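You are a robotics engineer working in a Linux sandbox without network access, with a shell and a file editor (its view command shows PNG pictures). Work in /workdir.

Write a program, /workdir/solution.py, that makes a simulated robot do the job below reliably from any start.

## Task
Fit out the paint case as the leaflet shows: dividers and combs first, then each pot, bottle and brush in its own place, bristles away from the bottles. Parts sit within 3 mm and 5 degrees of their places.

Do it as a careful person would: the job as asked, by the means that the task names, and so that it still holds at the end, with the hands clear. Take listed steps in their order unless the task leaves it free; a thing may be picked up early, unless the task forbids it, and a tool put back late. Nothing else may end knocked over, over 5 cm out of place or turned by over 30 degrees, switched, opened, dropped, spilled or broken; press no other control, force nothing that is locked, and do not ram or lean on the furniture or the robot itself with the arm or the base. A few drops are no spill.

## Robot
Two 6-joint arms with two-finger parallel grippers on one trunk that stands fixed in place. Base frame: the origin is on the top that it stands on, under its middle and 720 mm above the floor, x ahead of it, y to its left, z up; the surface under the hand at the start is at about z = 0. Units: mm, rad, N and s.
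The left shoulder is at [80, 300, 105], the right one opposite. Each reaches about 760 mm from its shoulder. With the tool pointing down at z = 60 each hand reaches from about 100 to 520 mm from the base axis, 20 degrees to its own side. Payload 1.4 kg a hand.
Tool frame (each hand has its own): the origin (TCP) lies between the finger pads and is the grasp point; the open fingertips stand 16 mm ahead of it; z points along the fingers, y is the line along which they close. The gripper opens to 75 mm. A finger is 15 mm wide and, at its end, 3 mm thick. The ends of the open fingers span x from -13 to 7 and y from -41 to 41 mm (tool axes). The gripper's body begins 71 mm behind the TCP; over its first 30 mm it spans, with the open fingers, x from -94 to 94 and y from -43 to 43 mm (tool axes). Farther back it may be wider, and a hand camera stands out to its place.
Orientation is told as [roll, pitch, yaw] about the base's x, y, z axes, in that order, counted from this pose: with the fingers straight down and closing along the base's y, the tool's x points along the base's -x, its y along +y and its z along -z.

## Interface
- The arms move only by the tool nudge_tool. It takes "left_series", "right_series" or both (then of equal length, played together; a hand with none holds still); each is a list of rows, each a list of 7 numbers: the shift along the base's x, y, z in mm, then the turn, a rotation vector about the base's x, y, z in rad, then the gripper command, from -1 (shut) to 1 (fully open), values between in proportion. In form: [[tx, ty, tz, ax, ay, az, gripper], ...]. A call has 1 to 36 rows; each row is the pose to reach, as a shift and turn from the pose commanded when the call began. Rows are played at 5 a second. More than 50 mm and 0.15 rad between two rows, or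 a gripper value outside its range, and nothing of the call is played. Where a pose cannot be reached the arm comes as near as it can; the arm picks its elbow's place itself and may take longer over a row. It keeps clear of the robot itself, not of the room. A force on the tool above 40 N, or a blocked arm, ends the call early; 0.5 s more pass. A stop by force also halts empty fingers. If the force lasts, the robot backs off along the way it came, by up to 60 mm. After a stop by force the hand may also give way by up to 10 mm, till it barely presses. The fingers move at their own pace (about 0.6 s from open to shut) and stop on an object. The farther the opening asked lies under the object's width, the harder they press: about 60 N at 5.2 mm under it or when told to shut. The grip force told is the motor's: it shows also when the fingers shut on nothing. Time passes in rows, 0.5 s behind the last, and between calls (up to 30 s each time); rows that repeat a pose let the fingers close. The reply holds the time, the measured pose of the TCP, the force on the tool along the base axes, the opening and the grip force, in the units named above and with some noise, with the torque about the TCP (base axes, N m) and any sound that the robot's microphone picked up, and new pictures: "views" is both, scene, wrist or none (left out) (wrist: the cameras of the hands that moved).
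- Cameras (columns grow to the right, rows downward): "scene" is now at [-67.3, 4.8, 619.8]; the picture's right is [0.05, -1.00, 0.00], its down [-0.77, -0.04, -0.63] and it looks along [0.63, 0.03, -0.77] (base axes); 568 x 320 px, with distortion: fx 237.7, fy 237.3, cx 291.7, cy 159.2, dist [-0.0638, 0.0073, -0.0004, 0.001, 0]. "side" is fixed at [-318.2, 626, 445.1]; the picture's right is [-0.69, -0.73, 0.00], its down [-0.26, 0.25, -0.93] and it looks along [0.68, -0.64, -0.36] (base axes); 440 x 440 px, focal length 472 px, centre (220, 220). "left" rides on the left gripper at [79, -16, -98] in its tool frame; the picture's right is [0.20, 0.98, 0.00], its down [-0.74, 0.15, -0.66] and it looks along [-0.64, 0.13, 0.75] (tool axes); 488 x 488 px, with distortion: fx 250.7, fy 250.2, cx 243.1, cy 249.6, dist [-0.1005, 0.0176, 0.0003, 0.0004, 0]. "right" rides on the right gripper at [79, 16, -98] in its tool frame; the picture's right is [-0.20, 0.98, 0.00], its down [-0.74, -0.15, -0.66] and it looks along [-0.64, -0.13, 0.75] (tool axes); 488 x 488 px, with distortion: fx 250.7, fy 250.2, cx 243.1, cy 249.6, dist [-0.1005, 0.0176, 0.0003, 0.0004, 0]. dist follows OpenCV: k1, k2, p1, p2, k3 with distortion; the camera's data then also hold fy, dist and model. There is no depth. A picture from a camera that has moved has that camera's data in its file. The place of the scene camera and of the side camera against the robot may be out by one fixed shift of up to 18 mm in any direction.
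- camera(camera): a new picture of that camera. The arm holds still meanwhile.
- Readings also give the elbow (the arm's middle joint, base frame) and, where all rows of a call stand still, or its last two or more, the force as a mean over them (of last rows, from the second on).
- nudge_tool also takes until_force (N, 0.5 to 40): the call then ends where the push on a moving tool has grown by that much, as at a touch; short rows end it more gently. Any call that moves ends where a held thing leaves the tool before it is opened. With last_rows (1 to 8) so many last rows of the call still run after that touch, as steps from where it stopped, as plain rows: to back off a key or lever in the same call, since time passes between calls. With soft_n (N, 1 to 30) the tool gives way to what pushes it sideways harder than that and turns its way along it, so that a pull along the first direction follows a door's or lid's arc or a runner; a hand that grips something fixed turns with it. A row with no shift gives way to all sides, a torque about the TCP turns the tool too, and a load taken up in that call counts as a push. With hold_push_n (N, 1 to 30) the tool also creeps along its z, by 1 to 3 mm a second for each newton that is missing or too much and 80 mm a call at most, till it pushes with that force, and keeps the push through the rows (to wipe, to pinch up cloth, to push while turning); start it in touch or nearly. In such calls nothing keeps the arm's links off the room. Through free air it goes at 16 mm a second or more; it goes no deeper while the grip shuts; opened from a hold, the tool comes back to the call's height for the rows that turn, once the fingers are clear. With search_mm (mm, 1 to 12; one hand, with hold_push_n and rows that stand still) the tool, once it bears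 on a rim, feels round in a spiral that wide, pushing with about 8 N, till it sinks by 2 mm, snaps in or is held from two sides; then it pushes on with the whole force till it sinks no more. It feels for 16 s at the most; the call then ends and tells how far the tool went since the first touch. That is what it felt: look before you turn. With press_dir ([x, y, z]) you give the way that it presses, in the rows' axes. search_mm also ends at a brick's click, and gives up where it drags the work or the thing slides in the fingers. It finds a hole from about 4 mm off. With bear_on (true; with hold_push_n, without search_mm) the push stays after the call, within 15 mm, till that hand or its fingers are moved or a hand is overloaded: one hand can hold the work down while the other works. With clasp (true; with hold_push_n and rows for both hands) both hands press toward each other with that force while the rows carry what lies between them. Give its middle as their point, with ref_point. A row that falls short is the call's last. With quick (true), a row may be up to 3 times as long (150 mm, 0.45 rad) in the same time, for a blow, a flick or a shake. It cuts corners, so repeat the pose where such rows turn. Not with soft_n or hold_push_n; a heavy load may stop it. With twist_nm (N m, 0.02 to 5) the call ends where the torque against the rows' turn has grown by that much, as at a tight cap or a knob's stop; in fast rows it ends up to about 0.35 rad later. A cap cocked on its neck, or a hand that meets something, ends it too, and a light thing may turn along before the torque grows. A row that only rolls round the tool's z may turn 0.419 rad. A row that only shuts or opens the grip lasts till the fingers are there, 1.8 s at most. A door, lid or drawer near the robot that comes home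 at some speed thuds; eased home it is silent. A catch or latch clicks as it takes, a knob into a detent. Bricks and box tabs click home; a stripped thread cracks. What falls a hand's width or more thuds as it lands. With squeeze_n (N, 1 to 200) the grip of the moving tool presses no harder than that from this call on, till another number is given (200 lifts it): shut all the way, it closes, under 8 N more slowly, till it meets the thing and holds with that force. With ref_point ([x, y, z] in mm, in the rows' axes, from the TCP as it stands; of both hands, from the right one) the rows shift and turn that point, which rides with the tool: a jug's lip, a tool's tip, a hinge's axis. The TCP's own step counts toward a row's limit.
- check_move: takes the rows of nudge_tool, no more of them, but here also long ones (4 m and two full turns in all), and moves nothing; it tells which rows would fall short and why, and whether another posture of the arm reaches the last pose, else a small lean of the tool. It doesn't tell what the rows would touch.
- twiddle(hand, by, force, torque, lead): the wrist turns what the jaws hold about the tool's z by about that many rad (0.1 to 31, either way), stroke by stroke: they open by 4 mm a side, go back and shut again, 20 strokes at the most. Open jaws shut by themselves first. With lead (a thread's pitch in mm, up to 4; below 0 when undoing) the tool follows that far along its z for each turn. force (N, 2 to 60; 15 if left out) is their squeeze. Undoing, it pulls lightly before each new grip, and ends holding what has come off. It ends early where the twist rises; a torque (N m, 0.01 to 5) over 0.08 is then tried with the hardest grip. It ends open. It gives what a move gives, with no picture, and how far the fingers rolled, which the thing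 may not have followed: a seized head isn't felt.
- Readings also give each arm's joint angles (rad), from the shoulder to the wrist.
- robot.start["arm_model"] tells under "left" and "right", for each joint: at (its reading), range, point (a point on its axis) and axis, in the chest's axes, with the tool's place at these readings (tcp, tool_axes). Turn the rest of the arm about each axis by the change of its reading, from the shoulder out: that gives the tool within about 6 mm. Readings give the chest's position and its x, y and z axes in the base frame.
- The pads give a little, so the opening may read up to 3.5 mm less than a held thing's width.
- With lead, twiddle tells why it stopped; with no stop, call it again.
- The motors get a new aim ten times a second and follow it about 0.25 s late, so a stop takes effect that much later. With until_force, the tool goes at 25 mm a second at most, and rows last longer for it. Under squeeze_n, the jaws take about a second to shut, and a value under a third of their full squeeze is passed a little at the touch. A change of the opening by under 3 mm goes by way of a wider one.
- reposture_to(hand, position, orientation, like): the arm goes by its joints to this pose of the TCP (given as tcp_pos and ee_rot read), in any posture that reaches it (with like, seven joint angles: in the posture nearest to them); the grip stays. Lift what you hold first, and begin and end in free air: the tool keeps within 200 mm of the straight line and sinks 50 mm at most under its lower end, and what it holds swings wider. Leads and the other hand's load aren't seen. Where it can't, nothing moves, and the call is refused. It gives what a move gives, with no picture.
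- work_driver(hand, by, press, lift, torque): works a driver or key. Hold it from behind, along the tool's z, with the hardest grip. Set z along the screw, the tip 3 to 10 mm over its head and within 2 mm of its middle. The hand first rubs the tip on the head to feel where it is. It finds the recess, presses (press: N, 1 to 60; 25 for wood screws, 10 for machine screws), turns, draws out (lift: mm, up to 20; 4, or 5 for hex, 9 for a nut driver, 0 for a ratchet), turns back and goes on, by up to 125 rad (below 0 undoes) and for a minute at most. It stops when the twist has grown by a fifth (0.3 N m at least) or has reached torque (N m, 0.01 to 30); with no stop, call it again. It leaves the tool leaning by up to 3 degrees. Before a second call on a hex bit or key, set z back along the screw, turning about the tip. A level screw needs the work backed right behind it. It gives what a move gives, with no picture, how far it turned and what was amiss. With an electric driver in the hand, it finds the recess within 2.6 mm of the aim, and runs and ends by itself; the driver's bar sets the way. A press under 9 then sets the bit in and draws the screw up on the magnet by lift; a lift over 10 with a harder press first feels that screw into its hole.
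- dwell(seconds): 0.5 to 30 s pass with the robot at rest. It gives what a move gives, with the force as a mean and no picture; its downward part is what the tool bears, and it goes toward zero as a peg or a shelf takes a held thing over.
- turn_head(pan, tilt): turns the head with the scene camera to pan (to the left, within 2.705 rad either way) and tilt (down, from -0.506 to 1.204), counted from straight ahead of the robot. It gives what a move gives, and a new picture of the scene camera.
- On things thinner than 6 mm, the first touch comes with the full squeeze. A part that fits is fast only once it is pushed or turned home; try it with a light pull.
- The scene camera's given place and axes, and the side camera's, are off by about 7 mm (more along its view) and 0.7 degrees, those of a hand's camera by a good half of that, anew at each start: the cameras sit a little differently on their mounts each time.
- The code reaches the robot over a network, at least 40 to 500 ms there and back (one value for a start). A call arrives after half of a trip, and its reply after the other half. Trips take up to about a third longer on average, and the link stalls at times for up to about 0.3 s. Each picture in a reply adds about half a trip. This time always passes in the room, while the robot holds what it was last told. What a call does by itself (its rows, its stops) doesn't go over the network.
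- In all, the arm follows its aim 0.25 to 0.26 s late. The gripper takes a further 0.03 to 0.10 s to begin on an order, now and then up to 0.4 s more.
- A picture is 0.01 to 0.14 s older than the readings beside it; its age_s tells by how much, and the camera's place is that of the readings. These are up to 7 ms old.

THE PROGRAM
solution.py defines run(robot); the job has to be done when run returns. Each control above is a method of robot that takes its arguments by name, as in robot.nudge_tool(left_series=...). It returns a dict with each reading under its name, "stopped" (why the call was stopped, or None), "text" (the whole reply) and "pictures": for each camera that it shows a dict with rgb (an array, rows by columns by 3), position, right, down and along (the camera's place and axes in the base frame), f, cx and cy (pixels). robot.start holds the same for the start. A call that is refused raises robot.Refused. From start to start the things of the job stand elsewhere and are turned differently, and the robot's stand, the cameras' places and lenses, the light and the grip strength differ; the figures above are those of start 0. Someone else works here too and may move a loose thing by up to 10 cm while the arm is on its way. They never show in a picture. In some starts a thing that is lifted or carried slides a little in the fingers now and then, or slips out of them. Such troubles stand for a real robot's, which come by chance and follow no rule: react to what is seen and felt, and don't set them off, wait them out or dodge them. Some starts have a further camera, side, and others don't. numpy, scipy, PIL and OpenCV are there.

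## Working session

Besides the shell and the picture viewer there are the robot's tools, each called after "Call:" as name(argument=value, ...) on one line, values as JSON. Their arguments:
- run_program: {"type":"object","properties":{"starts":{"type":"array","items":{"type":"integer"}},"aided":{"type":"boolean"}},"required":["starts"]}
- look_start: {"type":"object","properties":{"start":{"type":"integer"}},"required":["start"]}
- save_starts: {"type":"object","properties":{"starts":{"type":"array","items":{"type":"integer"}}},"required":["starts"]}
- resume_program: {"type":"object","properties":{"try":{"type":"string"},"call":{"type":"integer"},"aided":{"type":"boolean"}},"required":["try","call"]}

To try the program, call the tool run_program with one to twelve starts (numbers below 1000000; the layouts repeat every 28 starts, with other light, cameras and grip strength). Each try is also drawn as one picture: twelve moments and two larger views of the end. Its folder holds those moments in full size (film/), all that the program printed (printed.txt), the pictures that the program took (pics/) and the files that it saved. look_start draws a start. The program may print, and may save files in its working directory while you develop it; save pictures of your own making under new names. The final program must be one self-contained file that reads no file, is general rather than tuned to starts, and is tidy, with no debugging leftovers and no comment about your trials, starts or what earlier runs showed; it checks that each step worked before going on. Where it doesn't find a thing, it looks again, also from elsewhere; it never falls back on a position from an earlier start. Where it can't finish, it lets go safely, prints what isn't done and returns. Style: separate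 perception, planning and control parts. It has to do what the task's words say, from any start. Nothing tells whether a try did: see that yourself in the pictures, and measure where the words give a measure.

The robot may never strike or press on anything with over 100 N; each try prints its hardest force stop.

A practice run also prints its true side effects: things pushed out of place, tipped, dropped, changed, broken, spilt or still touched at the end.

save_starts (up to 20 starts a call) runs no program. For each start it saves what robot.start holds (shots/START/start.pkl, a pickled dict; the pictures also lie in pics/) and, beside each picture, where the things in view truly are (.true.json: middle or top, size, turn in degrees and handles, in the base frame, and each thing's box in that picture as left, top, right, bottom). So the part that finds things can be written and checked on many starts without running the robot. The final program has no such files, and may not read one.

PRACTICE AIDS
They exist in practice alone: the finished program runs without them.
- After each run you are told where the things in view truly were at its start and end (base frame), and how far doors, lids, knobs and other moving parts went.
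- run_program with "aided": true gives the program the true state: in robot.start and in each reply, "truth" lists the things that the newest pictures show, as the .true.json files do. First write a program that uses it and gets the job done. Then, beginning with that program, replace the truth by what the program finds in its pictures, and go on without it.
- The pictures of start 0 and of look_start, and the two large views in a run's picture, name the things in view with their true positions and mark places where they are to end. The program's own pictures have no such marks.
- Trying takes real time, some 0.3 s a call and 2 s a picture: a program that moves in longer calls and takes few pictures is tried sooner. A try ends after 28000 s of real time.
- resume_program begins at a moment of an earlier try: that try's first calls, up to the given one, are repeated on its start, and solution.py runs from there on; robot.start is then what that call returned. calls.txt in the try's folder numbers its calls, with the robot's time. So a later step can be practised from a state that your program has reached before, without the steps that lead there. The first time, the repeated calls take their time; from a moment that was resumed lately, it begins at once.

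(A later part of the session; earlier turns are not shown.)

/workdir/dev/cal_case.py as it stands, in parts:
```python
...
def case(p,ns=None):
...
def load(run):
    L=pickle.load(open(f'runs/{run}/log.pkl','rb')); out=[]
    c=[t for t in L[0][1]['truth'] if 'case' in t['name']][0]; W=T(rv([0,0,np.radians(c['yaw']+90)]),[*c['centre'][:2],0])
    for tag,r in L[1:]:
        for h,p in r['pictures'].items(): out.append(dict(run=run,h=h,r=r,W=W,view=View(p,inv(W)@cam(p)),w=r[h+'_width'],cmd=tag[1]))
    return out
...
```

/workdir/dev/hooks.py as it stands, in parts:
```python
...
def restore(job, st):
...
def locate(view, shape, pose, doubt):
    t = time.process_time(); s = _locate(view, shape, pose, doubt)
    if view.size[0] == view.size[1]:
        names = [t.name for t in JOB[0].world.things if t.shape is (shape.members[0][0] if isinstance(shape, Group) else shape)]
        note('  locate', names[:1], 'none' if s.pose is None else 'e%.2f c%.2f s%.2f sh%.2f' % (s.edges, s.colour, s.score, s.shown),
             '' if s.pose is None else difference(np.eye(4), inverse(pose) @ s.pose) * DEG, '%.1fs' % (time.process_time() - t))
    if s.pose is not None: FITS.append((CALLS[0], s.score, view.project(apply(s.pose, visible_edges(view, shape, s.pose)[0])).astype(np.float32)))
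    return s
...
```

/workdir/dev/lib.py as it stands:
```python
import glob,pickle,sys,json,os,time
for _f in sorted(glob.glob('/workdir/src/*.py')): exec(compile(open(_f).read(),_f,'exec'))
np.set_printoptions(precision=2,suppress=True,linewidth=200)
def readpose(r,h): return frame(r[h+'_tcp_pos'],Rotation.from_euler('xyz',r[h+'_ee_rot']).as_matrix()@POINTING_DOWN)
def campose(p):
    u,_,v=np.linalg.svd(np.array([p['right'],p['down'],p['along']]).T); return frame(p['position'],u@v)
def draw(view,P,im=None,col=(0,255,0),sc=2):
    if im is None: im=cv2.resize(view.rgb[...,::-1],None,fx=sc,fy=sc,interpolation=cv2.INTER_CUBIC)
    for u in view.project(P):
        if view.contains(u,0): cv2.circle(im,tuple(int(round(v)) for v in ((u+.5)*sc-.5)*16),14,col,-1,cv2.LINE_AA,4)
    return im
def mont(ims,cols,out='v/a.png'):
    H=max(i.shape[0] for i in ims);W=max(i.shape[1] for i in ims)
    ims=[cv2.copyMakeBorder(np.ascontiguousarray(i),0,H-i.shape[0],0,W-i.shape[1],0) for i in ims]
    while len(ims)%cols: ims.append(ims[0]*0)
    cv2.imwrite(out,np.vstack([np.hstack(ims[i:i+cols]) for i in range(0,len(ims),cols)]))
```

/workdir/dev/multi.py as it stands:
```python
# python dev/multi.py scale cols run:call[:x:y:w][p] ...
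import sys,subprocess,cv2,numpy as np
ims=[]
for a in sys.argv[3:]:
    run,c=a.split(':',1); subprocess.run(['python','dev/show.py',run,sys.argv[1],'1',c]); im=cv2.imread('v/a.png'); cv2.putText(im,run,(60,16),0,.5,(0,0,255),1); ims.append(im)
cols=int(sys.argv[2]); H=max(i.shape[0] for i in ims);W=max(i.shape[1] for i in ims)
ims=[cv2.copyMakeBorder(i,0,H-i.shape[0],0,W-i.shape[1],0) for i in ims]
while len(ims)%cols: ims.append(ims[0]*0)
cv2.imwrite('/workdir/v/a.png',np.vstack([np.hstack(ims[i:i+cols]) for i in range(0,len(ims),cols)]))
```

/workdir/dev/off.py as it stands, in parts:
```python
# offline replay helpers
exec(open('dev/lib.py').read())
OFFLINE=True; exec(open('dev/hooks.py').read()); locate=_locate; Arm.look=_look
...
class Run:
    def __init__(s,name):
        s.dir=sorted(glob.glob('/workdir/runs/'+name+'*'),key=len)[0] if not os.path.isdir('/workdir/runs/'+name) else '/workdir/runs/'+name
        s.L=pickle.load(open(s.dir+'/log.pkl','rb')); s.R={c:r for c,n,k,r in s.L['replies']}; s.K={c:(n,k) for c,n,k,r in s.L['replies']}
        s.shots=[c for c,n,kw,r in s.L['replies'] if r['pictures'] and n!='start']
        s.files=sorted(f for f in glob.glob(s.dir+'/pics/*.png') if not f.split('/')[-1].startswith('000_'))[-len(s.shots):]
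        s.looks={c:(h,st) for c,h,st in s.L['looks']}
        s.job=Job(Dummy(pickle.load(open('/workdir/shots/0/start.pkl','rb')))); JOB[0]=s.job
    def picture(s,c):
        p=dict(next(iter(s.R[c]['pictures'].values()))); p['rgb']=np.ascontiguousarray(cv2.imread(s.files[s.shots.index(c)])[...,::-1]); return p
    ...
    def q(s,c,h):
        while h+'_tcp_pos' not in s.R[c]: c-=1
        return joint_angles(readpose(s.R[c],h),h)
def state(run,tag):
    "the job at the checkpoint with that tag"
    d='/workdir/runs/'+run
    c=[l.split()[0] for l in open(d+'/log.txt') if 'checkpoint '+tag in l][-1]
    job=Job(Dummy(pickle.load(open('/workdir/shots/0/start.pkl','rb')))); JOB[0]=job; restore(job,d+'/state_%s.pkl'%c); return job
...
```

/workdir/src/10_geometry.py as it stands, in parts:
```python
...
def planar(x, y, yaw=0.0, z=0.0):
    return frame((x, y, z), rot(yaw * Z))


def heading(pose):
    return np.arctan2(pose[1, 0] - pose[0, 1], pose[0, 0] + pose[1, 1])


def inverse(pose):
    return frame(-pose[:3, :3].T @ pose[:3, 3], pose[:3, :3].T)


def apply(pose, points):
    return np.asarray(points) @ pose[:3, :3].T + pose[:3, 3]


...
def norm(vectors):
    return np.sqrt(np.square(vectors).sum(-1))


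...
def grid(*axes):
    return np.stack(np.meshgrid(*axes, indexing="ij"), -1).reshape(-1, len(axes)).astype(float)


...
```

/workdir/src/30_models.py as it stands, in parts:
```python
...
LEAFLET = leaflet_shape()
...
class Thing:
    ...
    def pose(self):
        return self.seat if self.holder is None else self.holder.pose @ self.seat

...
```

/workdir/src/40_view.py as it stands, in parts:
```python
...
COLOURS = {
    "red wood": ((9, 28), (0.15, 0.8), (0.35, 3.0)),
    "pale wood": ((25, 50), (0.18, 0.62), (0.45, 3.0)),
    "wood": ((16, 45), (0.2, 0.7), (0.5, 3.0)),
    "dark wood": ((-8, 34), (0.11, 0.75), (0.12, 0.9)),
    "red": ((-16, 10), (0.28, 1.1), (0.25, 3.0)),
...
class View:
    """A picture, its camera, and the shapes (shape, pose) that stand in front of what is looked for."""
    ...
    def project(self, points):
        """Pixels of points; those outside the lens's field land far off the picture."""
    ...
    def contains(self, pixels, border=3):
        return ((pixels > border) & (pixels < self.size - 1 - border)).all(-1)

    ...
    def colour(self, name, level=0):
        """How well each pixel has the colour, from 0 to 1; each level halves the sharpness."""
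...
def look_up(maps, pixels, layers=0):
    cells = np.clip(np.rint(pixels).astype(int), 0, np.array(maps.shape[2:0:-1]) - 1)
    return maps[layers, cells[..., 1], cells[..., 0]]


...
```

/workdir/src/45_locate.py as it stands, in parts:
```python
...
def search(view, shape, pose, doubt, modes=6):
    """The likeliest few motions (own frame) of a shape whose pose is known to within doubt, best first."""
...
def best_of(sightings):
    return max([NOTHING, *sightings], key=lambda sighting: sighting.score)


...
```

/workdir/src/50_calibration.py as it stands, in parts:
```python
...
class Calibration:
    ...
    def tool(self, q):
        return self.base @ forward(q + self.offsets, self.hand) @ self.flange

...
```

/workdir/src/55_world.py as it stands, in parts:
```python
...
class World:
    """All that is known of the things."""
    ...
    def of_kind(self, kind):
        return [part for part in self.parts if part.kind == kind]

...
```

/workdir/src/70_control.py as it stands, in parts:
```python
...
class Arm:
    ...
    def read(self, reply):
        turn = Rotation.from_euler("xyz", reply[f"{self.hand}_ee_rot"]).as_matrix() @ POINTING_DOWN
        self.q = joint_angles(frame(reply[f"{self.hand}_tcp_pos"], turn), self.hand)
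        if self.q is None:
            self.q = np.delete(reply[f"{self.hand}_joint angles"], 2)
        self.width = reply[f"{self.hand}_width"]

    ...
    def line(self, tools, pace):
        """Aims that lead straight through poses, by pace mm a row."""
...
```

View /workdir/runs/024_start4/film.png

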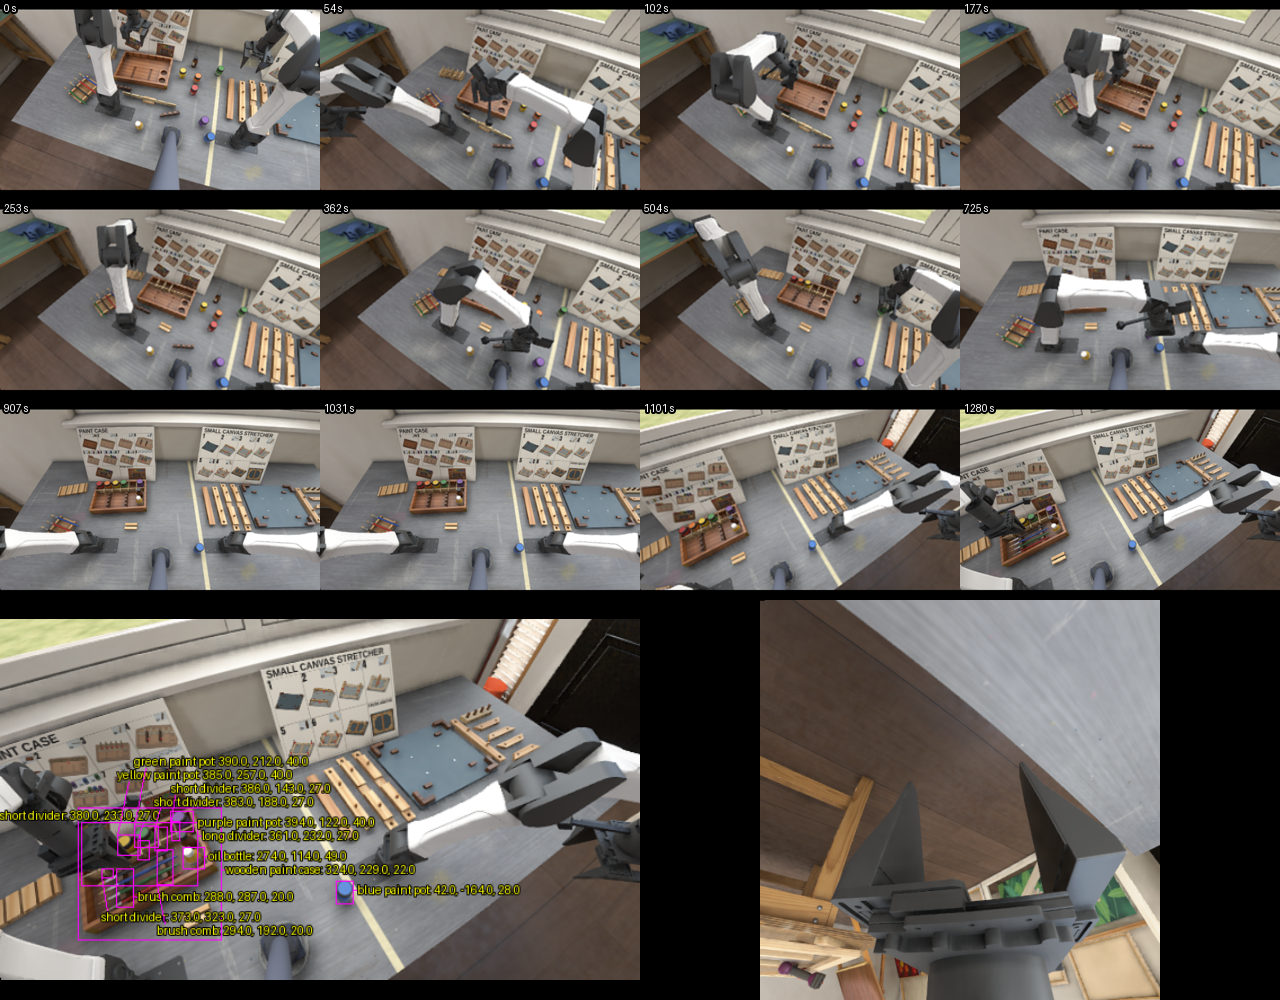

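```bash
cd /workdir && export OMP_NUM_THREADS=1 OPENBLAS_NUM_THREADS=1 && cat > /tmp/t.py <<'EOF'
exec(open('dev/lib.py').read())
ims=[]
for s in range(28):
    st=pickle.load(open('shots/%d/start.pkl'%s,'rb')); p=st['pictures']['scene']; v=View(p,campose(p))
    tr=json.load(open(glob.glob('shots/%d/pics/*scene.true.json'%s)[0])); tr=tr if isinstance(tr,list) else tr.get('things',tr)
    c=[t for t in tr if 'case' in t['name']][0]['centre']
    xs=np.arange(700,-60,-4.); ys=np.arange(c[1]+520,c[1]-900,-4.)
    P=grid(xs,ys,[0]); px=v.project(P).reshape(len(xs),len(ys),2).astype(np.float32)
    im=cv2.remap(p['rgb'][...,::-1].copy(),px,None,cv2.INTER_LINEAR)
    for dy in (-400,-500): X_=int((520-dy)/4); cv2.line(im,(X_,0),(X_,200),(0,0,255))
    cv2.line(im,(0,(700-460)//4),(400,(700-460)//4),(255,0,0))
    cv2.putText(im,'%d: %d,%d'%(s,c[0],c[1]),(2,14),0,.5,(0,255,255),1); ims.append(im)
mont(ims,4)
EOF
python /tmp/t.py
```

```text
(no output)
```

View /workdir/v/a.png

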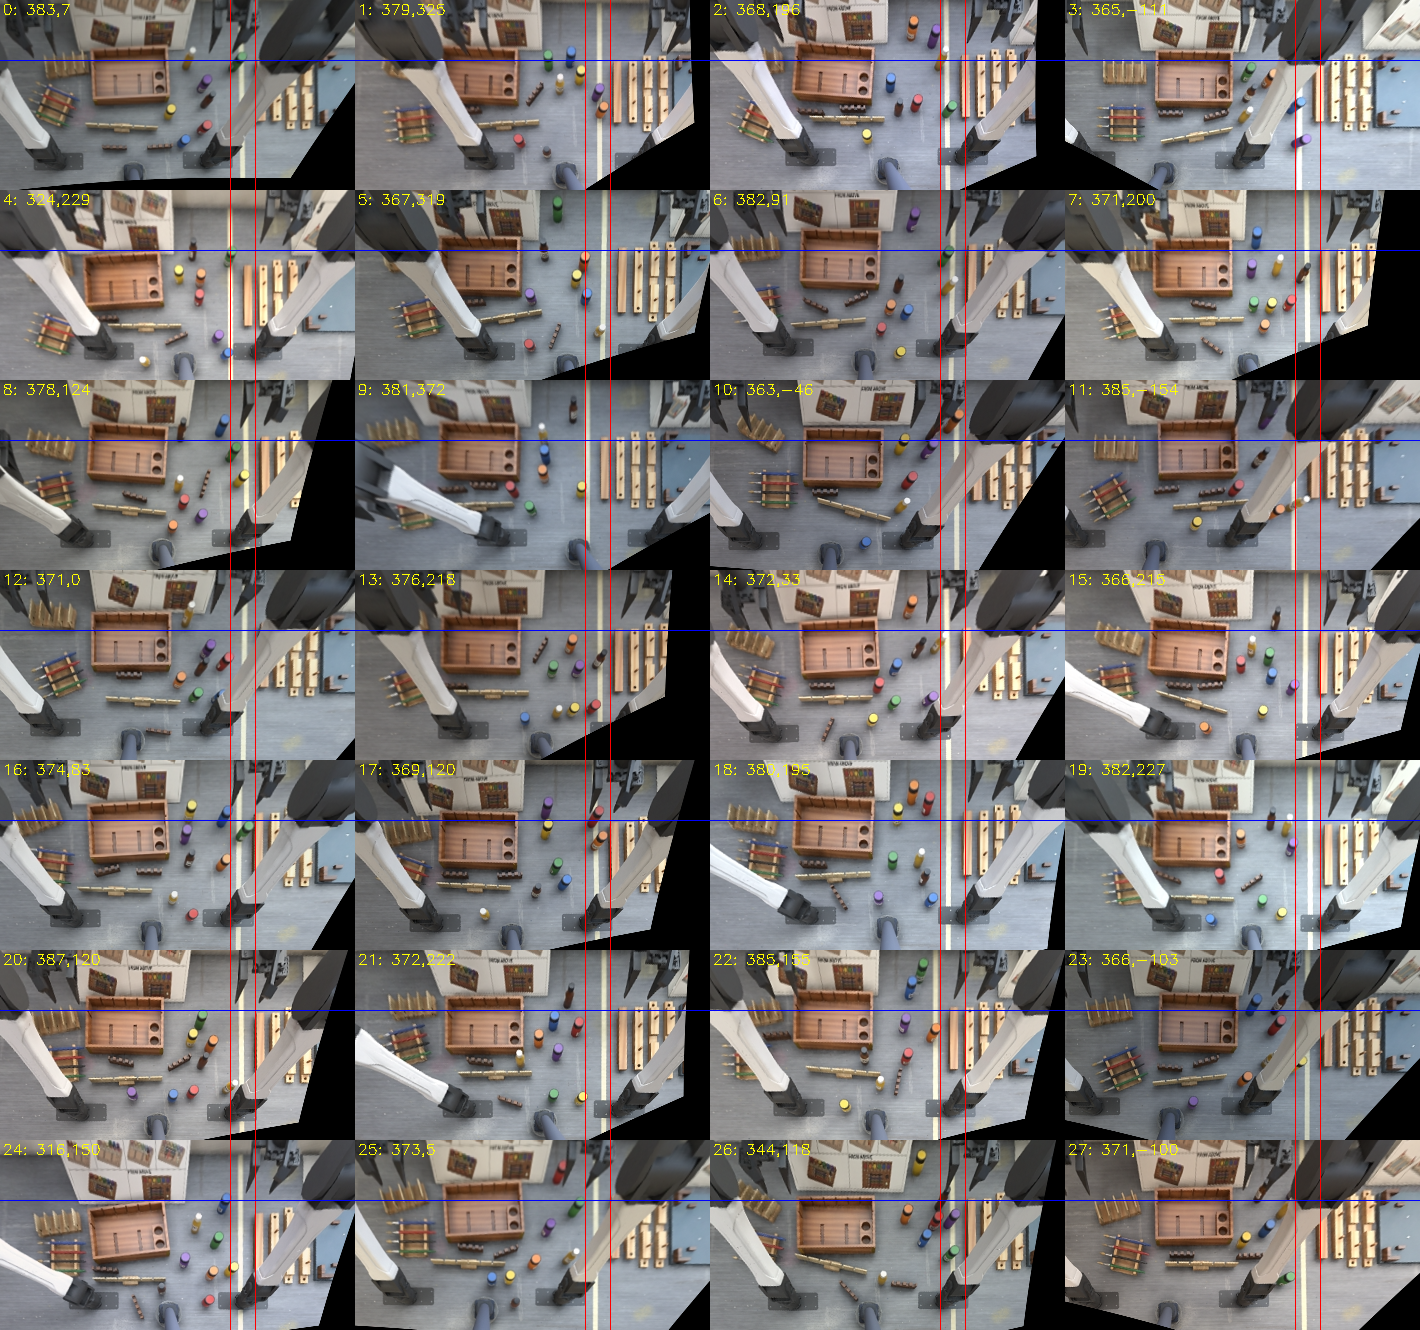

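```bash
cd /workdir && export OMP_NUM_THREADS=1 OPENBLAS_NUM_THREADS=1 && cat > /tmp/t.py <<'EOF'
exec(open('dev/off.py').read())
COLOURS['tape']=((35,70),(0.06,0.5),(1.15,9))
for s in range(1,13):
    R=Run('024_start%d'%s); c=R.shots[0]; p=R.picture(c); v=View(p,campose(p))
    job=state('024_start%d'%s,'prepared'); case=job.world.case.pose
    xs,ys=np.arange(0,560,10.),np.arange(-800,300,3.)
    px=v.project(grid(ys,xs,[0])[:,[1,0,2]]); m=(look_up(v.colour('tape',1),px)*v.contains(px)).reshape(len(ys),-1).mean(1)
    sc=m-np.maximum(np.roll(m,9),np.roll(m,-9)); k=sc.argmax(); tape=ys[k]; sc2=sc.copy(); sc2[abs(ys-tape)<30]=0
    b=best_of([locate(v,LEAFLET,planar(x,tape-y),(20,30,3,.003,.02,.06)) for x in (480,530,580) for y in (300,360,420)])
    print(s,case[:2,3],'tape',tape,round(sc[k],2),round(sc2.max(),2),'rel',tape-case[1,3],'leaf',b.pose is not None and (b.pose[:2,3]-(0,tape),np.degrees(heading(b.pose)).round(),round(b.edges,2),round(b.score,2)), 'own', job.world.leaflet.known and (job.world.leaflet.pose[:2,3]-(0,tape)))
EOF
python /tmp/t.py 2>&1 | sed 's/np.float64//g'
```

```text
1 [376.41 326.41] tape -134.0 0.74 0.32 rel -460.40751009462895 leaf (array([ 498.92, -456.23]), (0.0), (0.93), (1.5)) own [538.22 432.47]
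2 [370.67 197.09] tape -233.0 0.72 0.42 rel -430.08564296362545 leaf (array([ 528.69, -462.47]), (0.0), (0.99), (1.62)) own [509.44 440.28]
3 [ 368.45 -111.56] tape -728.0 0.44 0.4 rel -616.4399345536019 leaf (array([ 506.12, -254.95]), (3.0), (0.96), (1.05)) own [502.63 614.38]
4 [327.53 229.43] tape -173.0 0.59 0.46 rel -402.4291727634155 leaf (array([ 464.43, -455.88]), (2.0), (0.7), (1.29)) own [453.75 421.18]
5 [368.26 319.16] tape -155.0 0.95 0.34 rel -474.1631946486209 leaf (array([ 515.25, -468.2 ]), (0.0), (0.87), (1.37)) own [549.31 476.74]
6 [383.83  91.08] tape -356.0 0.69 0.39 rel -447.0846086455163 leaf (array([ 515.95, -462.68]), (-0.0), (0.97), (1.35)) own [531.87 453.05]
7 [372.16 201.62] tape -245.0 0.55 0.45 rel -446.6183223109375 leaf (array([ 508.81, -457.35]), (0.0), (0.91), (1.43)) own [511.93 462.47]
8 [379.07 123.39] tape -341.0 0.78 0.34 rel -464.3947340032928 leaf (array([ 525.55, -453.84]), (5.0), (0.87), (1.31)) own [509.5  440.65]
9 [382.23 373.01] tape -41.0 0.84 0.14 rel -414.0105007809976 leaf (array([ 521.1 , -455.99]), (-0.0), (0.81), (1.47)) own [536.09 433.57]
10 [364.28 -47.31] tape -512.0 0.66 0.21 rel -464.6883343951133 leaf (array([ 537.49, -468.32]), (6.0), (0.95), (0.79)) own [508.38 409.61]
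11 [ 387.44 -156.39] tape -548.0 0.64 0.23 rel -391.6072983171599 leaf (array([ 531.12, -464.55]), (3.0), (0.88), (1.04)) own [535.72 449.98]
12 [374.15  -0.77] tape -455.0 0.77 0.31 rel -454.23468623597296 leaf (array([ 524.27, -460.59]), (1.0), (0.98), (1.26)) own [538.5  363.25]
```

```bash
cd /workdir && export OMP_NUM_THREADS=1 OPENBLAS_NUM_THREADS=1 && cat > dev/stat.py <<'EOF'
# python dev/stat.py run : per kind, tries per step and inspection errors
import sys,glob,re,collections,numpy as np
np.set_printoptions(precision=1,suppress=True,linewidth=200)
S=collections.defaultdict(list); I=collections.defaultdict(list); H=collections.defaultdict(list)
for d in sorted(glob.glob('/workdir/runs/'+sys.argv[1]+'_*')):
    kind=None; seq=''
    for l in open(d+'/log.txt'):
        m=re.match(r'\d+ checkpoint lined up (.*) wall',l)
        if m: n=m[1]; kind=[k for k in ('long','short','comb','pot','bottle','brush') if k in n][0]; seq=''
        m=re.match(r'\d+ +step (\d)',l)
        if m: seq+=m[1]
        m=re.match(r'\d+ +home (\S+)',l)
        if m: S[kind].append(seq+('!' if float(m[1])>6 else '')); H[kind].append(float(m[1]))
        if "doesn't go in" in l: S[kind].append(seq+'X')
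        m=re.match(r'\d+ inspected .* \[(.*)\]',l)
        if m: I[kind].append([float(x) for x in m[1].split()])
        if 'inspected' in l and 'unseen' in l: S[kind].append('unseen')
for k in S:
    print(k,dict(collections.Counter(S[k]).most_common())); a=np.array(I[k]); print('   home',np.percentile(H[k],[5,50,95]),'insp mean',a.mean(0),'sd',a.std(0),'n>2.6',(np.linalg.norm(a[:,:3],axis=1)>2.6).sum(),'of',len(a))
EOF
python dev/stat.py 024; python - <<'EOF'
import pickle
L=pickle.load(open('/workdir/runs/024_start4/log.pkl','rb'))
for c,n,k,r in L['replies']:
    if 247<=c<=254:
        t=[x for x in r.get('truth',[]) if 'green' in x['name']]
        print(c,n,[ (x['centre'],x.get('tilt')) for x in t], r.get('right_width'), r.get('right_tcp_pos'), r['time'], len(k.get('right_series',[])))
        if c==252: print(r['text'])
EOF
grep -h "!!" runs/024_*/log.txt | cut -c1-200
```

```text
long {'012': 9, '012!': 4, '00012': 2, '00112X': 1, '0012!': 1, '00012!': 1}
   home [0.1 1.1 7.6] insp mean [ 0.3  0.  -0.3  0.  -0.1 -0. ] sd [0.2 0.4 0.6 0.3 0.3 0.2] n>2.6 0 of 11
short {'01': 37, '001': 3, '0001': 3, '011111X': 1, '011': 1, '000001': 1, '0000001': 1}
   home [-0.6  0.2  2.5] insp mean [ 0.2  0.   0.2  0.1 -0.2  0.1] sd [0.2 0.2 0.4 0.2 0.2 0.2] n>2.6 0 of 46
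comb {'01': 13, '0000011': 1, '01111111': 1, '001': 1}
   home [-1.6 -0.5  2.2] insp mean [-0.1 -0.1 -0.2 -0.2 -0.   0. ] sd [0.4 0.1 0.2 0.3 0.1 0.2] n>2.6 0 of 16
pot {'0': 58}
   home [-1.5 -0.3  1.1] insp mean [ 0.7  0.2 -0.7 -0.1  0.3  0. ] sd [0.9 0.9 0.9 0.6 0.5 0. ] n>2.6 7 of 58
bottle {'0': 12, '0!': 2, '00': 1, '000000000X': 1}
   home [-0.8  0.7  7.5] insp mean [ 0.9  0.3 -0.3  0.1 -0.1  0. ] sd [0.4 0.5 0.6 0.3 0.4 0. ] n>2.6 0 of 13
brush {'0': 24, 'unseen': 1, '000': 1}
   home [-1.6  0.1  1.9] insp mean [ 0.2 -0.4  0.1  0.9 -0.   0.3] sd [1.  1.3 1.4 1.2 0.1 1. ] n>2.6 5 of 24
247 nudge_tool [([279.0, -12.0, 28.0], 0)] 50.1 [281.2, -18.2, 120.7] 622.6 2
252 !! nudge_tool stopped in row 2 (right hand): the held thing left the tool; the commanded pose is now the measured one []
281 !! nudge_tool None ["left hand out of reach, approached as far as the arm can: row 7 (row 7: the arm would meet the robot's body; short by 3.0 mm and 0.0 rad)"]Traceback (most recent call last):
  File "<stdin>", line 6, in <module>
KeyError: 'time'
```

```bash
cd /workdir && export OMP_NUM_THREADS=1 OPENBLAS_NUM_THREADS=1 && cat > dev/tr.py <<'EOF'
# python dev/tr.py run name c0 c1 : truth of a thing by call
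import pickle,sys
L=pickle.load(open('/workdir/runs/%s/log.pkl'%sys.argv[1],'rb'))
for c,n,k,r in L['replies']:
    if int(sys.argv[3])<=c<=int(sys.argv[4]) and 'time' in r:
        h='left' if 'left_series' in k else 'right'
        t=[x for x in r.get('truth',[]) if sys.argv[2] in x['name']]
        t=sorted(t,key=lambda x:sum((a-b)**2 for a,b in zip(x['centre'],r[h+'_tcp_pos'])))[:1]
        print(c,h,[ (x['centre'],x['yaw'],x.get('tilt')) for x in t], 'w',r.get(h+'_width'), r.get(h+'_tcp_pos'), r['time'], len(k.get(h+'_series',[])), r['stopped'] or '')
EOF
python dev/tr.py 024_start4 green 247 255; grep -h "inspected.*pot" runs/024_*/log.txt | awk '{print}' | python -c "
import sys,re,numpy as np
for l in sys.stdin:
    v=np.array(re.search(r'\[(.*)\]',l)[1].split(),float)
    if np.linalg.norm(v[:3])>2.4: print(l.strip())
"; grep -h "inspected.*brush" runs/024_*/log.txt
```

```text
247 right [([279.0, -12.0, 28.0], -81.0, 0)] w 50.1 [281.2, -18.2, 120.7] 622.6 2 
249 right [([279.0, -12.0, 28.0], -81.0, 0)] w 50.1 [286.7, -11.3, 57.1] 626.9 14 
250 right [([279.0, -12.0, 28.0], -81.0, 0)] w 34.8 [286.9, -11.4, 57.1] 628.2 2 
251 right [([279.0, -13.0, 28.0], -86.0, 0)] w 25.7 [286.2, -12.7, 78.0] 629.7 4 
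252 right [([279.0, -13.0, 28.0], -86.0, 0)] w 0.1 [284.6, -9.7, 88.7] 630.8 6 stopped in row 2 (right hand): the held thing left the tool; the commanded pose is now the measured one
253 right [([279.0, -13.0, 28.0], -86.0, 0)] w 9.8 [285.5, -10.6, 88.6] 632.1 2 
254 right [([279.0, -13.0, 28.0], -86.0, 0)] w 9.8 [278.8, -20.6, 146.2] 634.2 7 
255 left [([279.0, -13.0, 28.0], -86.0, 0)] w 45.8 [-160.8, 600.9, 137.3] 637.1 10 
249 inspected blue pot [ 1.9   1.4  -2.8   1.16  0.59  0.  ]
177 inspected red pot [-0.47 -1.34 -2.07 -0.13  0.06  0.  ]
212 inspected yellow pot [ 2.7  -2.43  0.16 -0.18  0.27 -0.  ]
266 inspected blue pot [ 1.76 -2.28 -1.18 -0.26 -0.1   0.01]
272 inspected blue pot [ 1.29  1.37 -1.52  1.09 -0.19  0.  ]
193 inspected red pot [-0.97  1.13 -3.86 -1.43  0.54  0.  ]
260 inspected green pot [ 1.55 -1.96 -1.05 -0.59 -0.61  0.01]
290 inspected blue pot [ 1.61 -0.71  2.01 -0.25  0.26  0.01]
304 inspected blue pot [ 1.8   1.14  1.11  0.03 -0.18  0.  ]
303 inspected purple pot [ 2.59 -0.65 -1.49  0.3   1.21  0.  ]
341 inspected black brush unseen
356 inspected blue brush [-1.11 -0.79 -0.43  3.82  0.21 -2.06]
370 inspected green brush [ 1.4  -1.24  2.09  1.73  0.05 -1.49]
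357 inspected black brush [-0.28 -1.66  1.34 -0.19  0.    0.29]
372 inspected blue brush [-0.75 -0.14  1.81 -0.13  0.    0.21]
386 inspected green brush [-2.02  0.89  1.44  0.06 -0.    0.25]
402 inspected green brush [-0.22 -1.09  1.84  0.16  0.    0.1 ]
418 inspected red brush [-1.06 -0.12  0.44 -0.22 -0.   -0.09]
357 inspected black brush [-0.19 -1.62  0.88  1.72  0.03 -0.27]
372 inspected blue brush [ 1.31  0.28 -1.06  0.48 -0.    0.26]
389 inspected green brush [ 0.97  1.27  0.03  0.68 -0.01  0.56]
403 inspected red brush [ 1.17  4.   -1.    3.2  -0.19  2.83]
375 inspected black brush [-0.73 -1.82  0.62  0.78 -0.01  0.52]
389 inspected blue brush [-0.08 -0.66  1.8   0.06 -0.    0.12]
404 inspected green brush [-1.17 -0.88  1.39  0.41 -0.    0.27]
417 inspected black brush [ 0.4  -1.09 -1.48  0.09  0.    0.12]
433 inspected blue brush [ 0.8  -1.54 -0.08 -0.34 -0.   -0.17]
450 inspected green brush [ 0.83 -0.72 -0.82 -0.28 -0.   -0.3 ]
466 inspected red brush [-0.48 -0.87  0.31 -0.14  0.    0.12]
339 inspected black brush [-0.64  0.79  1.09  1.7   0.03 -0.08]
353 inspected blue brush [ 1.37 -2.02 -1.35  1.82 -0.02  0.77]
368 inspected blue brush [ 1.94 -0.99  0.45  1.75 -0.03  0.98]
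382 inspected green brush [ 1.28  0.93 -3.51  0.17 -0.01  0.8 ]
397 inspected green brush [ 0.45 -1.33 -0.55  0.77 -0.02  1.14]
411 inspected red brush [ 0.65  0.62 -1.87  3.12 -0.18  2.8 ]
```

```bash
cd /workdir && export OMP_NUM_THREADS=1 OPENBLAS_NUM_THREADS=1 && cat > dev/inhand.py <<'EOF'
# first in-hand fit after each grip: firm and loose shifts
import sys,glob,re,collections,numpy as np
np.set_printoptions(precision=1,suppress=True,linewidth=200)
F=collections.defaultdict(list)
for d in sorted(glob.glob('/workdir/runs/'+sys.argv[1]+'_*')):
    ls=open(d+'/log.txt').read().split('\n')
    for i,l in enumerate(ls):
        if re.match(r'\d+ width',l):
            fs=[re.match(r"(\d+) +locate \['(.*)'\] e(\S+) c(\S+) s(\S+) sh(\S+) \[(.*)\]",x) for x in ls[i+1:i+3]]
            if all(fs):
                n=fs[0][2]; k=n if 'pot' in n or 'bottle' in n else [k for k in ('long','short','comb','brush') if k in n][0]
                F[k].append([float(x) for f in fs for x in f[7].split()]+[float(f[j]) for f in fs for j in (3,5)]+[int(d.split('start')[1]),int(fs[0][1])])
for k,a in F.items():
    a=np.array(a); print(k,len(a),'firm',a[:,[0,1,2]].mean(0),a[:,[0,1,2]].std(0),'loose',a[:,[6,8,10]].mean(0),a[:,[6,8,10]].std(0),'e %.2f min %.2f'%(a[:,12].mean(),a[:,12].min()))
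    for r in a:
        if abs(r[0]-np.median(a[:,0]))>3 or abs(r[10])>3.5 or r[12]<.6: print('      ',int(r[-2]),int(r[-1]),r[[0,1,2]],r[[6,8,10]],r[12:16])
EOF
python dev/inhand.py 024
```

```text
long 11 firm [ 0.  -0.1  0. ] [0.9 0.2 0. ] loose [-0.8 -0.4  0.8] [1.5 1.1 1.1] e 0.84 min 0.61
short 50 firm [0.8 0.1 0. ] [1.4 0.3 0. ] loose [ 1.2 -0.3 -0.1] [1.3 1.3 0.6] e 0.89 min 0.75
       1 87 [3.8 0.6 0. ] [ 2.8  2.1 -0.7] [0.8 1.3 0.9 1.5]
       11 99 [4.2 0.3 0. ] [3.9 0.8 0.1] [1.  1.5 1.  1.6]
       9 118 [4.2 0.6 0. ] [ 2.7  1.2 -0.5] [0.9 1.6 0.9 1.6]
comb 19 firm [0.4 0.  0. ] [1.  0.2 0. ] loose [ 0.5 -0.5 -0.3] [0.9 2.7 0.8] e 0.85 min 0.56
       3 148 [-1.9 -0.5 -0. ] [ 1.1 -1.9 -1.8] [0.6 0.5 0.7 0.7]
red pot 11 firm [-0.9  0.1  1.6] [1.  0.2 1. ] loose [-0.9  2.4 -0.8] [1.  1.3 0.7] e 0.81 min 0.72
orange pot 12 firm [-1.   0.   1.8] [0.8 0.2 0.8] loose [-1.2  2.8 -0.9] [1.  1.2 0.4] e 0.82 min 0.75
yellow pot 14 firm [-0.3 -0.   1.4] [1.6 0.2 1.3] loose [-0.   1.8 -0.6] [1.8 1.6 0.6] e 0.81 min 0.68
       11 219 [ 2.7 -0.3 -0.5] [ 3.2 -0.2 -0.9] [0.9 1.8 0.8 1.7]
       8 237 [ 2.3 -0.3 -0.1] [ 2.4  0.5 -0.6] [0.8 1.9 0.8 2. ]
green pot 13 firm [-0.5  0.   1.4] [1.2 0.2 1.1] loose [-0.2  1.7 -0.5] [1.4 1.1 0.6] e 0.83 min 0.70
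blue pot 12 firm [-0.1 -0.   1.7] [1.2 0.1 1.1] loose [-0.4  2.2 -0.3] [1.3 1.4 0.7] e 0.83 min 0.68
purple pot 10 firm [-0.9 -0.   1.8] [1.1 0.2 0.9] loose [-1.   2.2 -0.2] [1.1 1.3 0.6] e 0.78 min 0.64
brown bottle 7 firm [-1.2 -0.   1.8] [1.2 0.2 1. ] loose [-1.   1.7 -0. ] [1.7 1.2 1.2] e 0.81 min 0.70
oil bottle 7 firm [-1.1 -0.   1.9] [0.5 0.2 1.4] loose [-1.7  1.9  0.5] [1.2 1.4 0.9] e 0.84 min 0.56
       8 342 [-0.6  0.1  4.9] [ 0.1  5.  -1. ] [0.6 1.1 0.6 1.2]
brush 27 firm [-0.5 -0.1  0. ] [0.8 0.2 0. ] loose [ 0.   0.6 -0.2] [0.8 1.7 1.6] e 0.82 min 0.59
       11 409 [-2.4 -0.5  0. ] [ 0.9  1.7 -1.9] [0.6 1.1 0.7 1.3]
```

```bash
cd /workdir && export OMP_NUM_THREADS=1 OPENBLAS_NUM_THREADS=1 && awk '$1>=223 && $1<=252' runs/024_start4/log.txt | cut -c1-140; python dev/tr.py 024_start4 green 222 246; python dev/multi.py 3 3 024_start4:248:150:200:160 024_start8:342:150:160:160 024_start3:148:150:200:160
```

```text
223 plan green pot right 1.13 True [ 0.    0.   56.    0.   -0.15  0.  ]
225   locate ['green pot'] e0.98 c0.62 s1.98 sh1.00 [-0.52 -0.22 -3.39 -0.04  0.2  -0.23] 0.6s
226 at grip [-0.6   1.38  1.56  0.31 -0.17  0.06]
227 width 34.80 [-0.09  1.08  1.55  0.18 -0.14 -0.12]
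230   locate ['green pot'] e0.85 c0.72 s1.84 sh0.92 [ 1.02 -0.17  0.19  0.01  0.    0.  ] 0.3s
230   locate ['green pot'] e0.83 c0.71 s1.83 sh0.94 [ 0.17 -0.05  2.12 -0.   -0.5  -0.  ] 0.3s
235 plan green pot right 1.00 True [ 0.    0.   56.    0.   -0.15  0.  ]
237   locate ['green pot'] e0.94 c0.63 s1.96 sh1.00 [-1.01 -0.36 -2.22  0.    0.09 -0.35] 0.6s
238 at grip [-0.08  1.08  2.06  0.17 -0.25  0.08]
239 width 34.80 [ 0.13  1.08  2.16  0.17 -0.25  0.08]
242   locate ['green pot'] e0.93 c0.71 s1.92 sh0.94 [ 0.25 -0.22  1.03  0.06 -0.   -0.  ] 0.4s
242   locate ['green pot'] e0.86 c0.70 s1.88 sh0.94 [ 0.42 -0.19  1.37  0.1  -0.47  0.  ] 0.3s
246 plan green pot None inf False None
246 TROUBLE green pot the green pot is out of reach
246 plan green pot right 0.65 True [ 0.    0.   56.    0.   -0.15  0.  ]
248   locate ['green pot'] e0.98 c0.62 s1.99 sh1.00 [-0.91 -0.13 -3.66 -0.05  0.26 -0.52] 0.5s
249 at grip [ 0.28  0.96  1.36  0.13 -0.09  0.1 ]
250 width 34.80 [ 0.49  0.86  1.35  0.13 -0.09  0.1 ]
252 !! nudge_tool stopped in row 2 (right hand): the held thing left the tool; the commanded pose is now the measured one []
252 TROUBLE green pot the right arm was stopped: stopped in row 2 (right hand): the held thing left the tool; the commanded pose is now the 
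222 right [([265.0, 12.0, 28.0], -84.0, 0)] w 45.4 [272.2, 10.9, 55.2] 519.2 2 
223 right [([265.0, 12.0, 28.0], -84.0, 0)] w 45.4 [266.1, 2.9, 114.7] 521.3 7 
224 right [([265.0, 12.0, 28.0], -84.0, 0)] w 50.0 [266.5, 3.5, 120.3] 535.6 2 
226 right [([265.0, 12.0, 28.0], -84.0, 0)] w 50.0 [272.4, 12.6, 57.7] 540.0 14 
227 right [([265.0, 12.0, 28.0], -84.0, 0)] w 34.8 [272.9, 12.3, 57.7] 541.3 2 
228 right [([264.0, 11.0, 49.0], -84.0, 1)] w 34.8 [272.8, 10.8, 78.7] 542.8 4 
229 right [([197.0, 24.0, 59.0], -69.0, 0)] w 34.8 [205.0, 25.3, 89.4] 544.6 5 
231 right [([194.0, 23.0, 35.0], -69.0, 1)] w 34.8 [203.2, 24.0, 66.0] 548.0 9 
232 right [([193.0, 23.0, 28.0], -69.0, 0)] w 34.8 [201.9, 24.8, 59.0] 550.5 9 
233 right [([193.0, 26.0, 28.0], -69.0, 0)] w 34.8 [202.2, 27.2, 58.3] 552.6 7 
234 right [([193.0, 26.0, 28.0], -69.0, 0)] w 45.7 [202.2, 27.2, 58.3] 553.9 2 
235 right [([193.0, 26.0, 28.0], -69.0, 0)] w 45.7 [198.4, 18.0, 117.0] 556.0 7 
236 right [([193.0, 26.0, 28.0], -69.0, 0)] w 49.6 [198.1, 17.9, 119.1] 572.6 2 
238 right [([193.0, 26.0, 28.0], -69.0, 0)] w 49.6 [202.2, 27.5, 59.1] 577.0 14 
239 right [([194.0, 26.0, 28.0], -69.0, 0)] w 34.8 [202.4, 27.5, 59.2] 578.9 2 
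240 right [([193.0, 24.0, 50.0], -69.0, 1)] w 34.8 [202.1, 25.4, 81.3] 580.4 4 
241 right [([276.0, -13.0, 60.0], -81.0, 1)] w 34.8 [285.0, -13.9, 89.7] 582.3 6 
243 right [([277.0, -13.0, 37.0], -81.0, 1)] w 34.8 [285.3, -12.5, 66.7] 585.8 9 
244 right [([279.0, -12.0, 31.0], -81.0, 1)] w 34.8 [286.9, -11.0, 60.5] 588.3 9 
245 right [([279.0, -12.0, 28.0], -81.0, 0)] w 45.8 [286.9, -11.1, 60.5] 589.4 2 
246 right [([279.0, -12.0, 28.0], -81.0, 0)] w 45.8 [281.5, -19.3, 119.3] 591.5 7 
```

View /workdir/v/a.png

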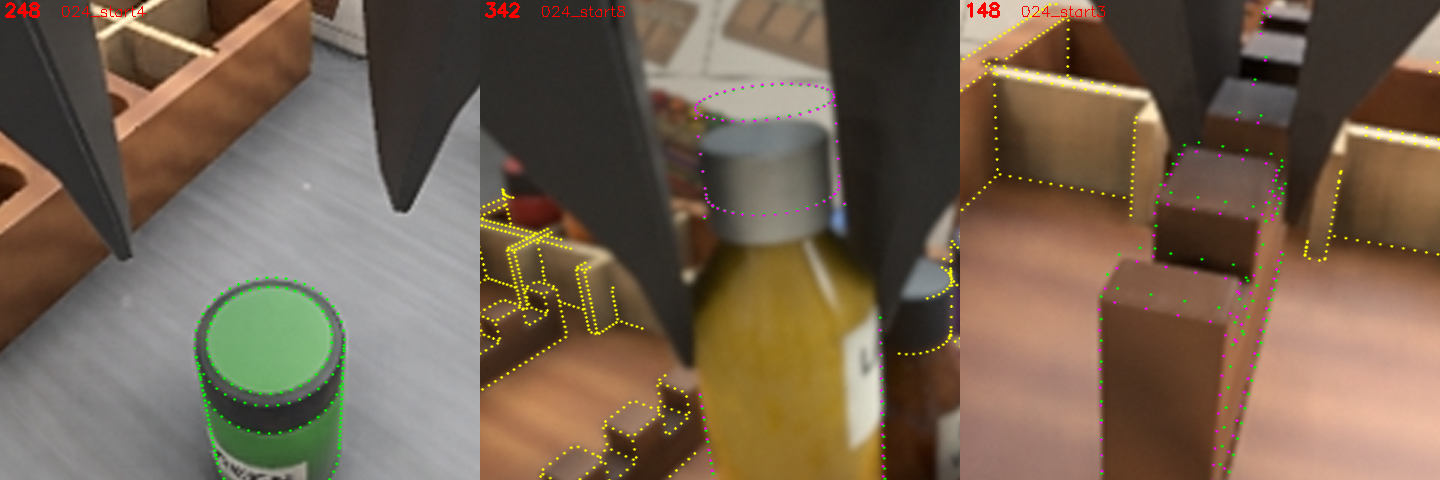

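```bash
cd /workdir && export OMP_NUM_THREADS=1 OPENBLAS_NUM_THREADS=1 && cat > dev/truth.py <<'EOF'
# truth helpers (aided runs)
def kind_of(n): return next((k for k in ('case','long','short','comb','pot','bottle') if k in n),None)
_W=World()
def true_case(truth):
    "pose of the case, sharpened by the dividers and combs that sit in it"
    c=[t for t in truth if 'case' in t['name']]
    if not c: return None
    c=c[0]; P=planar(*c['centre'][:2],np.radians(c['yaw']+90)); A=[[1,0,0],[0,1,0],[0,0,1/.0175]]; b=[0,0,0]
    for t in truth:
        k=kind_of(t['name'])
        if k in('long','short','comb'):
            p=apply(inverse(P),t['centre']); part=_W.of_kind(k)[0]
            g=min((apply(pl,part.shape.middle) for pl in part.places),key=lambda g:norm(g-p))
            if norm(g-p)<3.5 and abs(g[2]-p[2])<1.2:
                A+=[[.75,0,-.75*g[1]],[0,.75,.75*g[0]]]; b+=list(.75*(p-g)[:2])
    return P@planar(*np.linalg.lstsq(np.array(A,float),np.array(b,float),rcond=None)[0])
def true_of(truth,part,near):
    key={'long':'long','short':'short','comb':'comb'}.get(part.kind,part.name.split()[0])
    ts=[t for t in truth if key in t['name'] and kind_of(t['name'])==part.kind]
    return min(ts,key=lambda t:norm(np.array(t['centre'])-near)) if ts else None
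EOF
cat > /tmp/t.py <<'EOF'
exec(open('dev/off.py').read()); exec(open('dev/truth.py').read())
import re
E=collections.defaultdict(list)
for d in sorted(glob.glob('runs/'+sys.argv[1]+'_*')):
    R=Run(d.split('/')[-1]); by={p.name:p for p in R.job.world.parts}
    for l in open(d+'/log.txt'):
        m=re.match(r'(\d+) inspected (.*) \[(.*)\]',l)
        if m and by[m[2]].kind in('pot','bottle'):
            tr=R.R[int(m[1])]['truth']; C=true_case(tr); p=by[m[2]]; g=apply(p.places[0],p.shape.middle); t=true_of(tr,p,g)
            if t and C is not None:
                e=apply(inverse(C),t['centre'])-g; E[p.name].append(np.r_[e,np.array(m[3].split(),float)[:3]])
for k,a in E.items():
    a=np.array(a); print(k,'true mean',a[:,:3].mean(0),'sd',a[:,:2].std(0),'worst',np.sort(norm(a[:,:2]))[::-1][:3],'insp-true',(a[:,3:]-a[:,:3]).mean(0),(a[:,3:]-a[:,:3]).std(0))
EOF
cp /tmp/t.py dev/placed.py; python dev/placed.py 024
```

```text
red pot true mean [-0.6   0.03  0.  ] sd [1.19 1.48] worst [4.2  2.67 1.94] insp-true [ 0.81  0.12 -1.26] [0.95 0.95 0.93]
orange pot true mean [ 0.12 -0.07  0.  ] sd [1.4  1.13] worst [2.36 2.21 2.2 ] insp-true [ 0.28  0.44 -0.2 ] [0.54 0.98 0.41]
yellow pot true mean [0.25 0.08 0.  ] sd [1.65 1.31] worst [4.4  2.41 2.41] insp-true [ 0.6   0.29 -0.36] [0.81 0.94 0.61]
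green pot true mean [0.52 0.4  0.  ] sd [1.06 1.19] worst [2.77 2.37 2.28] insp-true [ 0.27 -0.15 -0.68] [0.68 0.57 0.73]
blue pot true mean [0.4  0.04 0.  ] sd [1.26 1.5 ] worst [3.17 2.44 2.32] insp-true [ 0.63  0.2  -0.42] [0.84 0.8  1.28]
purple pot true mean [-0.21 -0.43  0.  ] sd [1.76 1.21] worst [4.83 2.84 1.83] insp-true [ 0.87  0.22 -0.93] [1.49 0.9  0.4 ]
oil bottle true mean [0.76 0.32 0.  ] sd [0.59 0.54] worst [1.8  1.53 1.07] insp-true [ 0.03 -0.03  0.28] [0.57 0.54 0.25]
```

```bash
cd /workdir && export OMP_NUM_THREADS=1 OPENBLAS_NUM_THREADS=1 && cat > dev/decomp.py <<'EOF'
exec(open('dev/off.py').read()); exec(open('dev/truth.py').read())
import re
rows=collections.defaultdict(list)
for d in sorted(glob.glob('runs/'+sys.argv[1]+'_*')):
    R=Run(d.split('/')[-1]); job=R.job; by={p.name:p for p in job.world.parts}; ev={}
    for l in open(d+'/log.txt'):
        m=re.match(r'(\d+) checkpoint lined up (.*) wall',l)
        if m: restore(job,d+'/state_%s.pkl'%m[1]); p=by[m[2]]; arm=p.holder; ev={'line':int(m[1])}
        m=re.match(r'(\d+) +(over|home|inspected)',l)
        if m: ev[m[2]]=int(m[1])
        if m and m[2]=='inspected' and p.kind!='brush' and 'brown' not in p.name and 'home' in ev:
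            g=apply(p.place,p.shape.middle); r=[]
            for k in ('line','over','home','inspected'):
                tr=R.R[ev[k]]['truth']; C=true_case(tr)
                est=apply(inverse(job.world.case.pose)@arm.calibration.tool(R.q(ev[k],arm.hand))@p.seat,p.shape.middle)
                t=None if C is None else true_of(tr,p,apply(C,est))
                r+=[est-g,apply(inverse(C),t['centre'])-g if t else np.full(3,np.nan)]
            rows[p.kind].append(r)
for k,a in rows.items():
    a=np.array(a); f=lambda x:'%s±%s'%(np.nanmean(x,0).round(1),np.nanstd(x,0).round(1))
    print(k,len(a),'\n  true-est line',f(a[:,1]-a[:,0]),'over',f(a[:,3]-a[:,2]),'home',f(a[:,5]-a[:,4]),'\n  est over',f(a[:,2]),'est home',f(a[:,4]),'release',f(a[:,7]-a[:,5]))
EOF
python dev/decomp.py 024
```

```text
long 11 
  true-est line [ 0.3 -0.5  0.7]±[0.6 0.7 1.6] over [-0.3 -0.6  0.3]±[0.9 1.6 1.3] home [ 0.1 -0.7  0.9]±[0.8 0.8 1.4] 
  est over [-2.8  0.4 41.2]±[0.5 1.5 0.7] est home [0.1 0.5 0.7]±[0.7 0.5 0.6] release [-0.   0.1 -1.6]±[0.3 0.3 1.6]
short 46 
  true-est line [-0.1 -0.   0. ]±[1.1 0.4 1.3] over [-0.1 -0.  -0.2]±[1.2 0.9 1.2] home [-0.1 -0.3 -0.1]±[1.1 1.2 1.2] 
  est over [-2.2  0.8 35. ]±[0.5 1.4 0.9] est home [0.2 0.2 0.6]±[0.9 1.1 1. ] release [-1.3 13.5 -0.7]±[ 6.4 34.4  1.5]
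comb 16 
  true-est line [-0.7  0.   1.3]±[0.8 0.4 0.9] over [-0.1  0.5  1.3]±[1.  1.3 1.2] home [-0.5  0.5  1.2]±[1.  0.7 1. ] 
  est over [-1.6  0.4 12.1]±[0.5 0.9 0.8] est home [ 0.3 -0.4 -0.2]±[1.2 0.8 1.2] release [-0.1  5.9 -1. ]±[ 0.3 23.   1.5]
pot 58 
  true-est line [-0.9 -0.6  0.7]±[0.8 1.4 0.7] over [-0.7 -0.2  0.4]±[0.8 1.6 0.8] home [-0.7 -0.1  0.4]±[1.  1.6 0.8] 
  est over [-0.3 -0.  35.6]±[0.7 0.6 1.1] est home [ 0.7  0.2 -0.2]±[0.8 0.7 0.8] release [ 0.1  0.  -0.2]±[0.6 0.5 0.6]
bottle 6 
  true-est line [-0.2 -0.1 -0.8]±[0.4 0.3 0.4] over [ 0.1  0.  -0.7]±[0.3 0.4 0.4] home [ 0.3 -0.1 -1. ]±[0.7 0.8 0.3] 
  est over [ 0.8  1.  21.7]±[1.2 1.4 0.7] est home [0.2 0.2 1. ]±[0.4 0.5 0.3] release [0.2 0.1 0. ]±[0.9 0.4 0. ]
```

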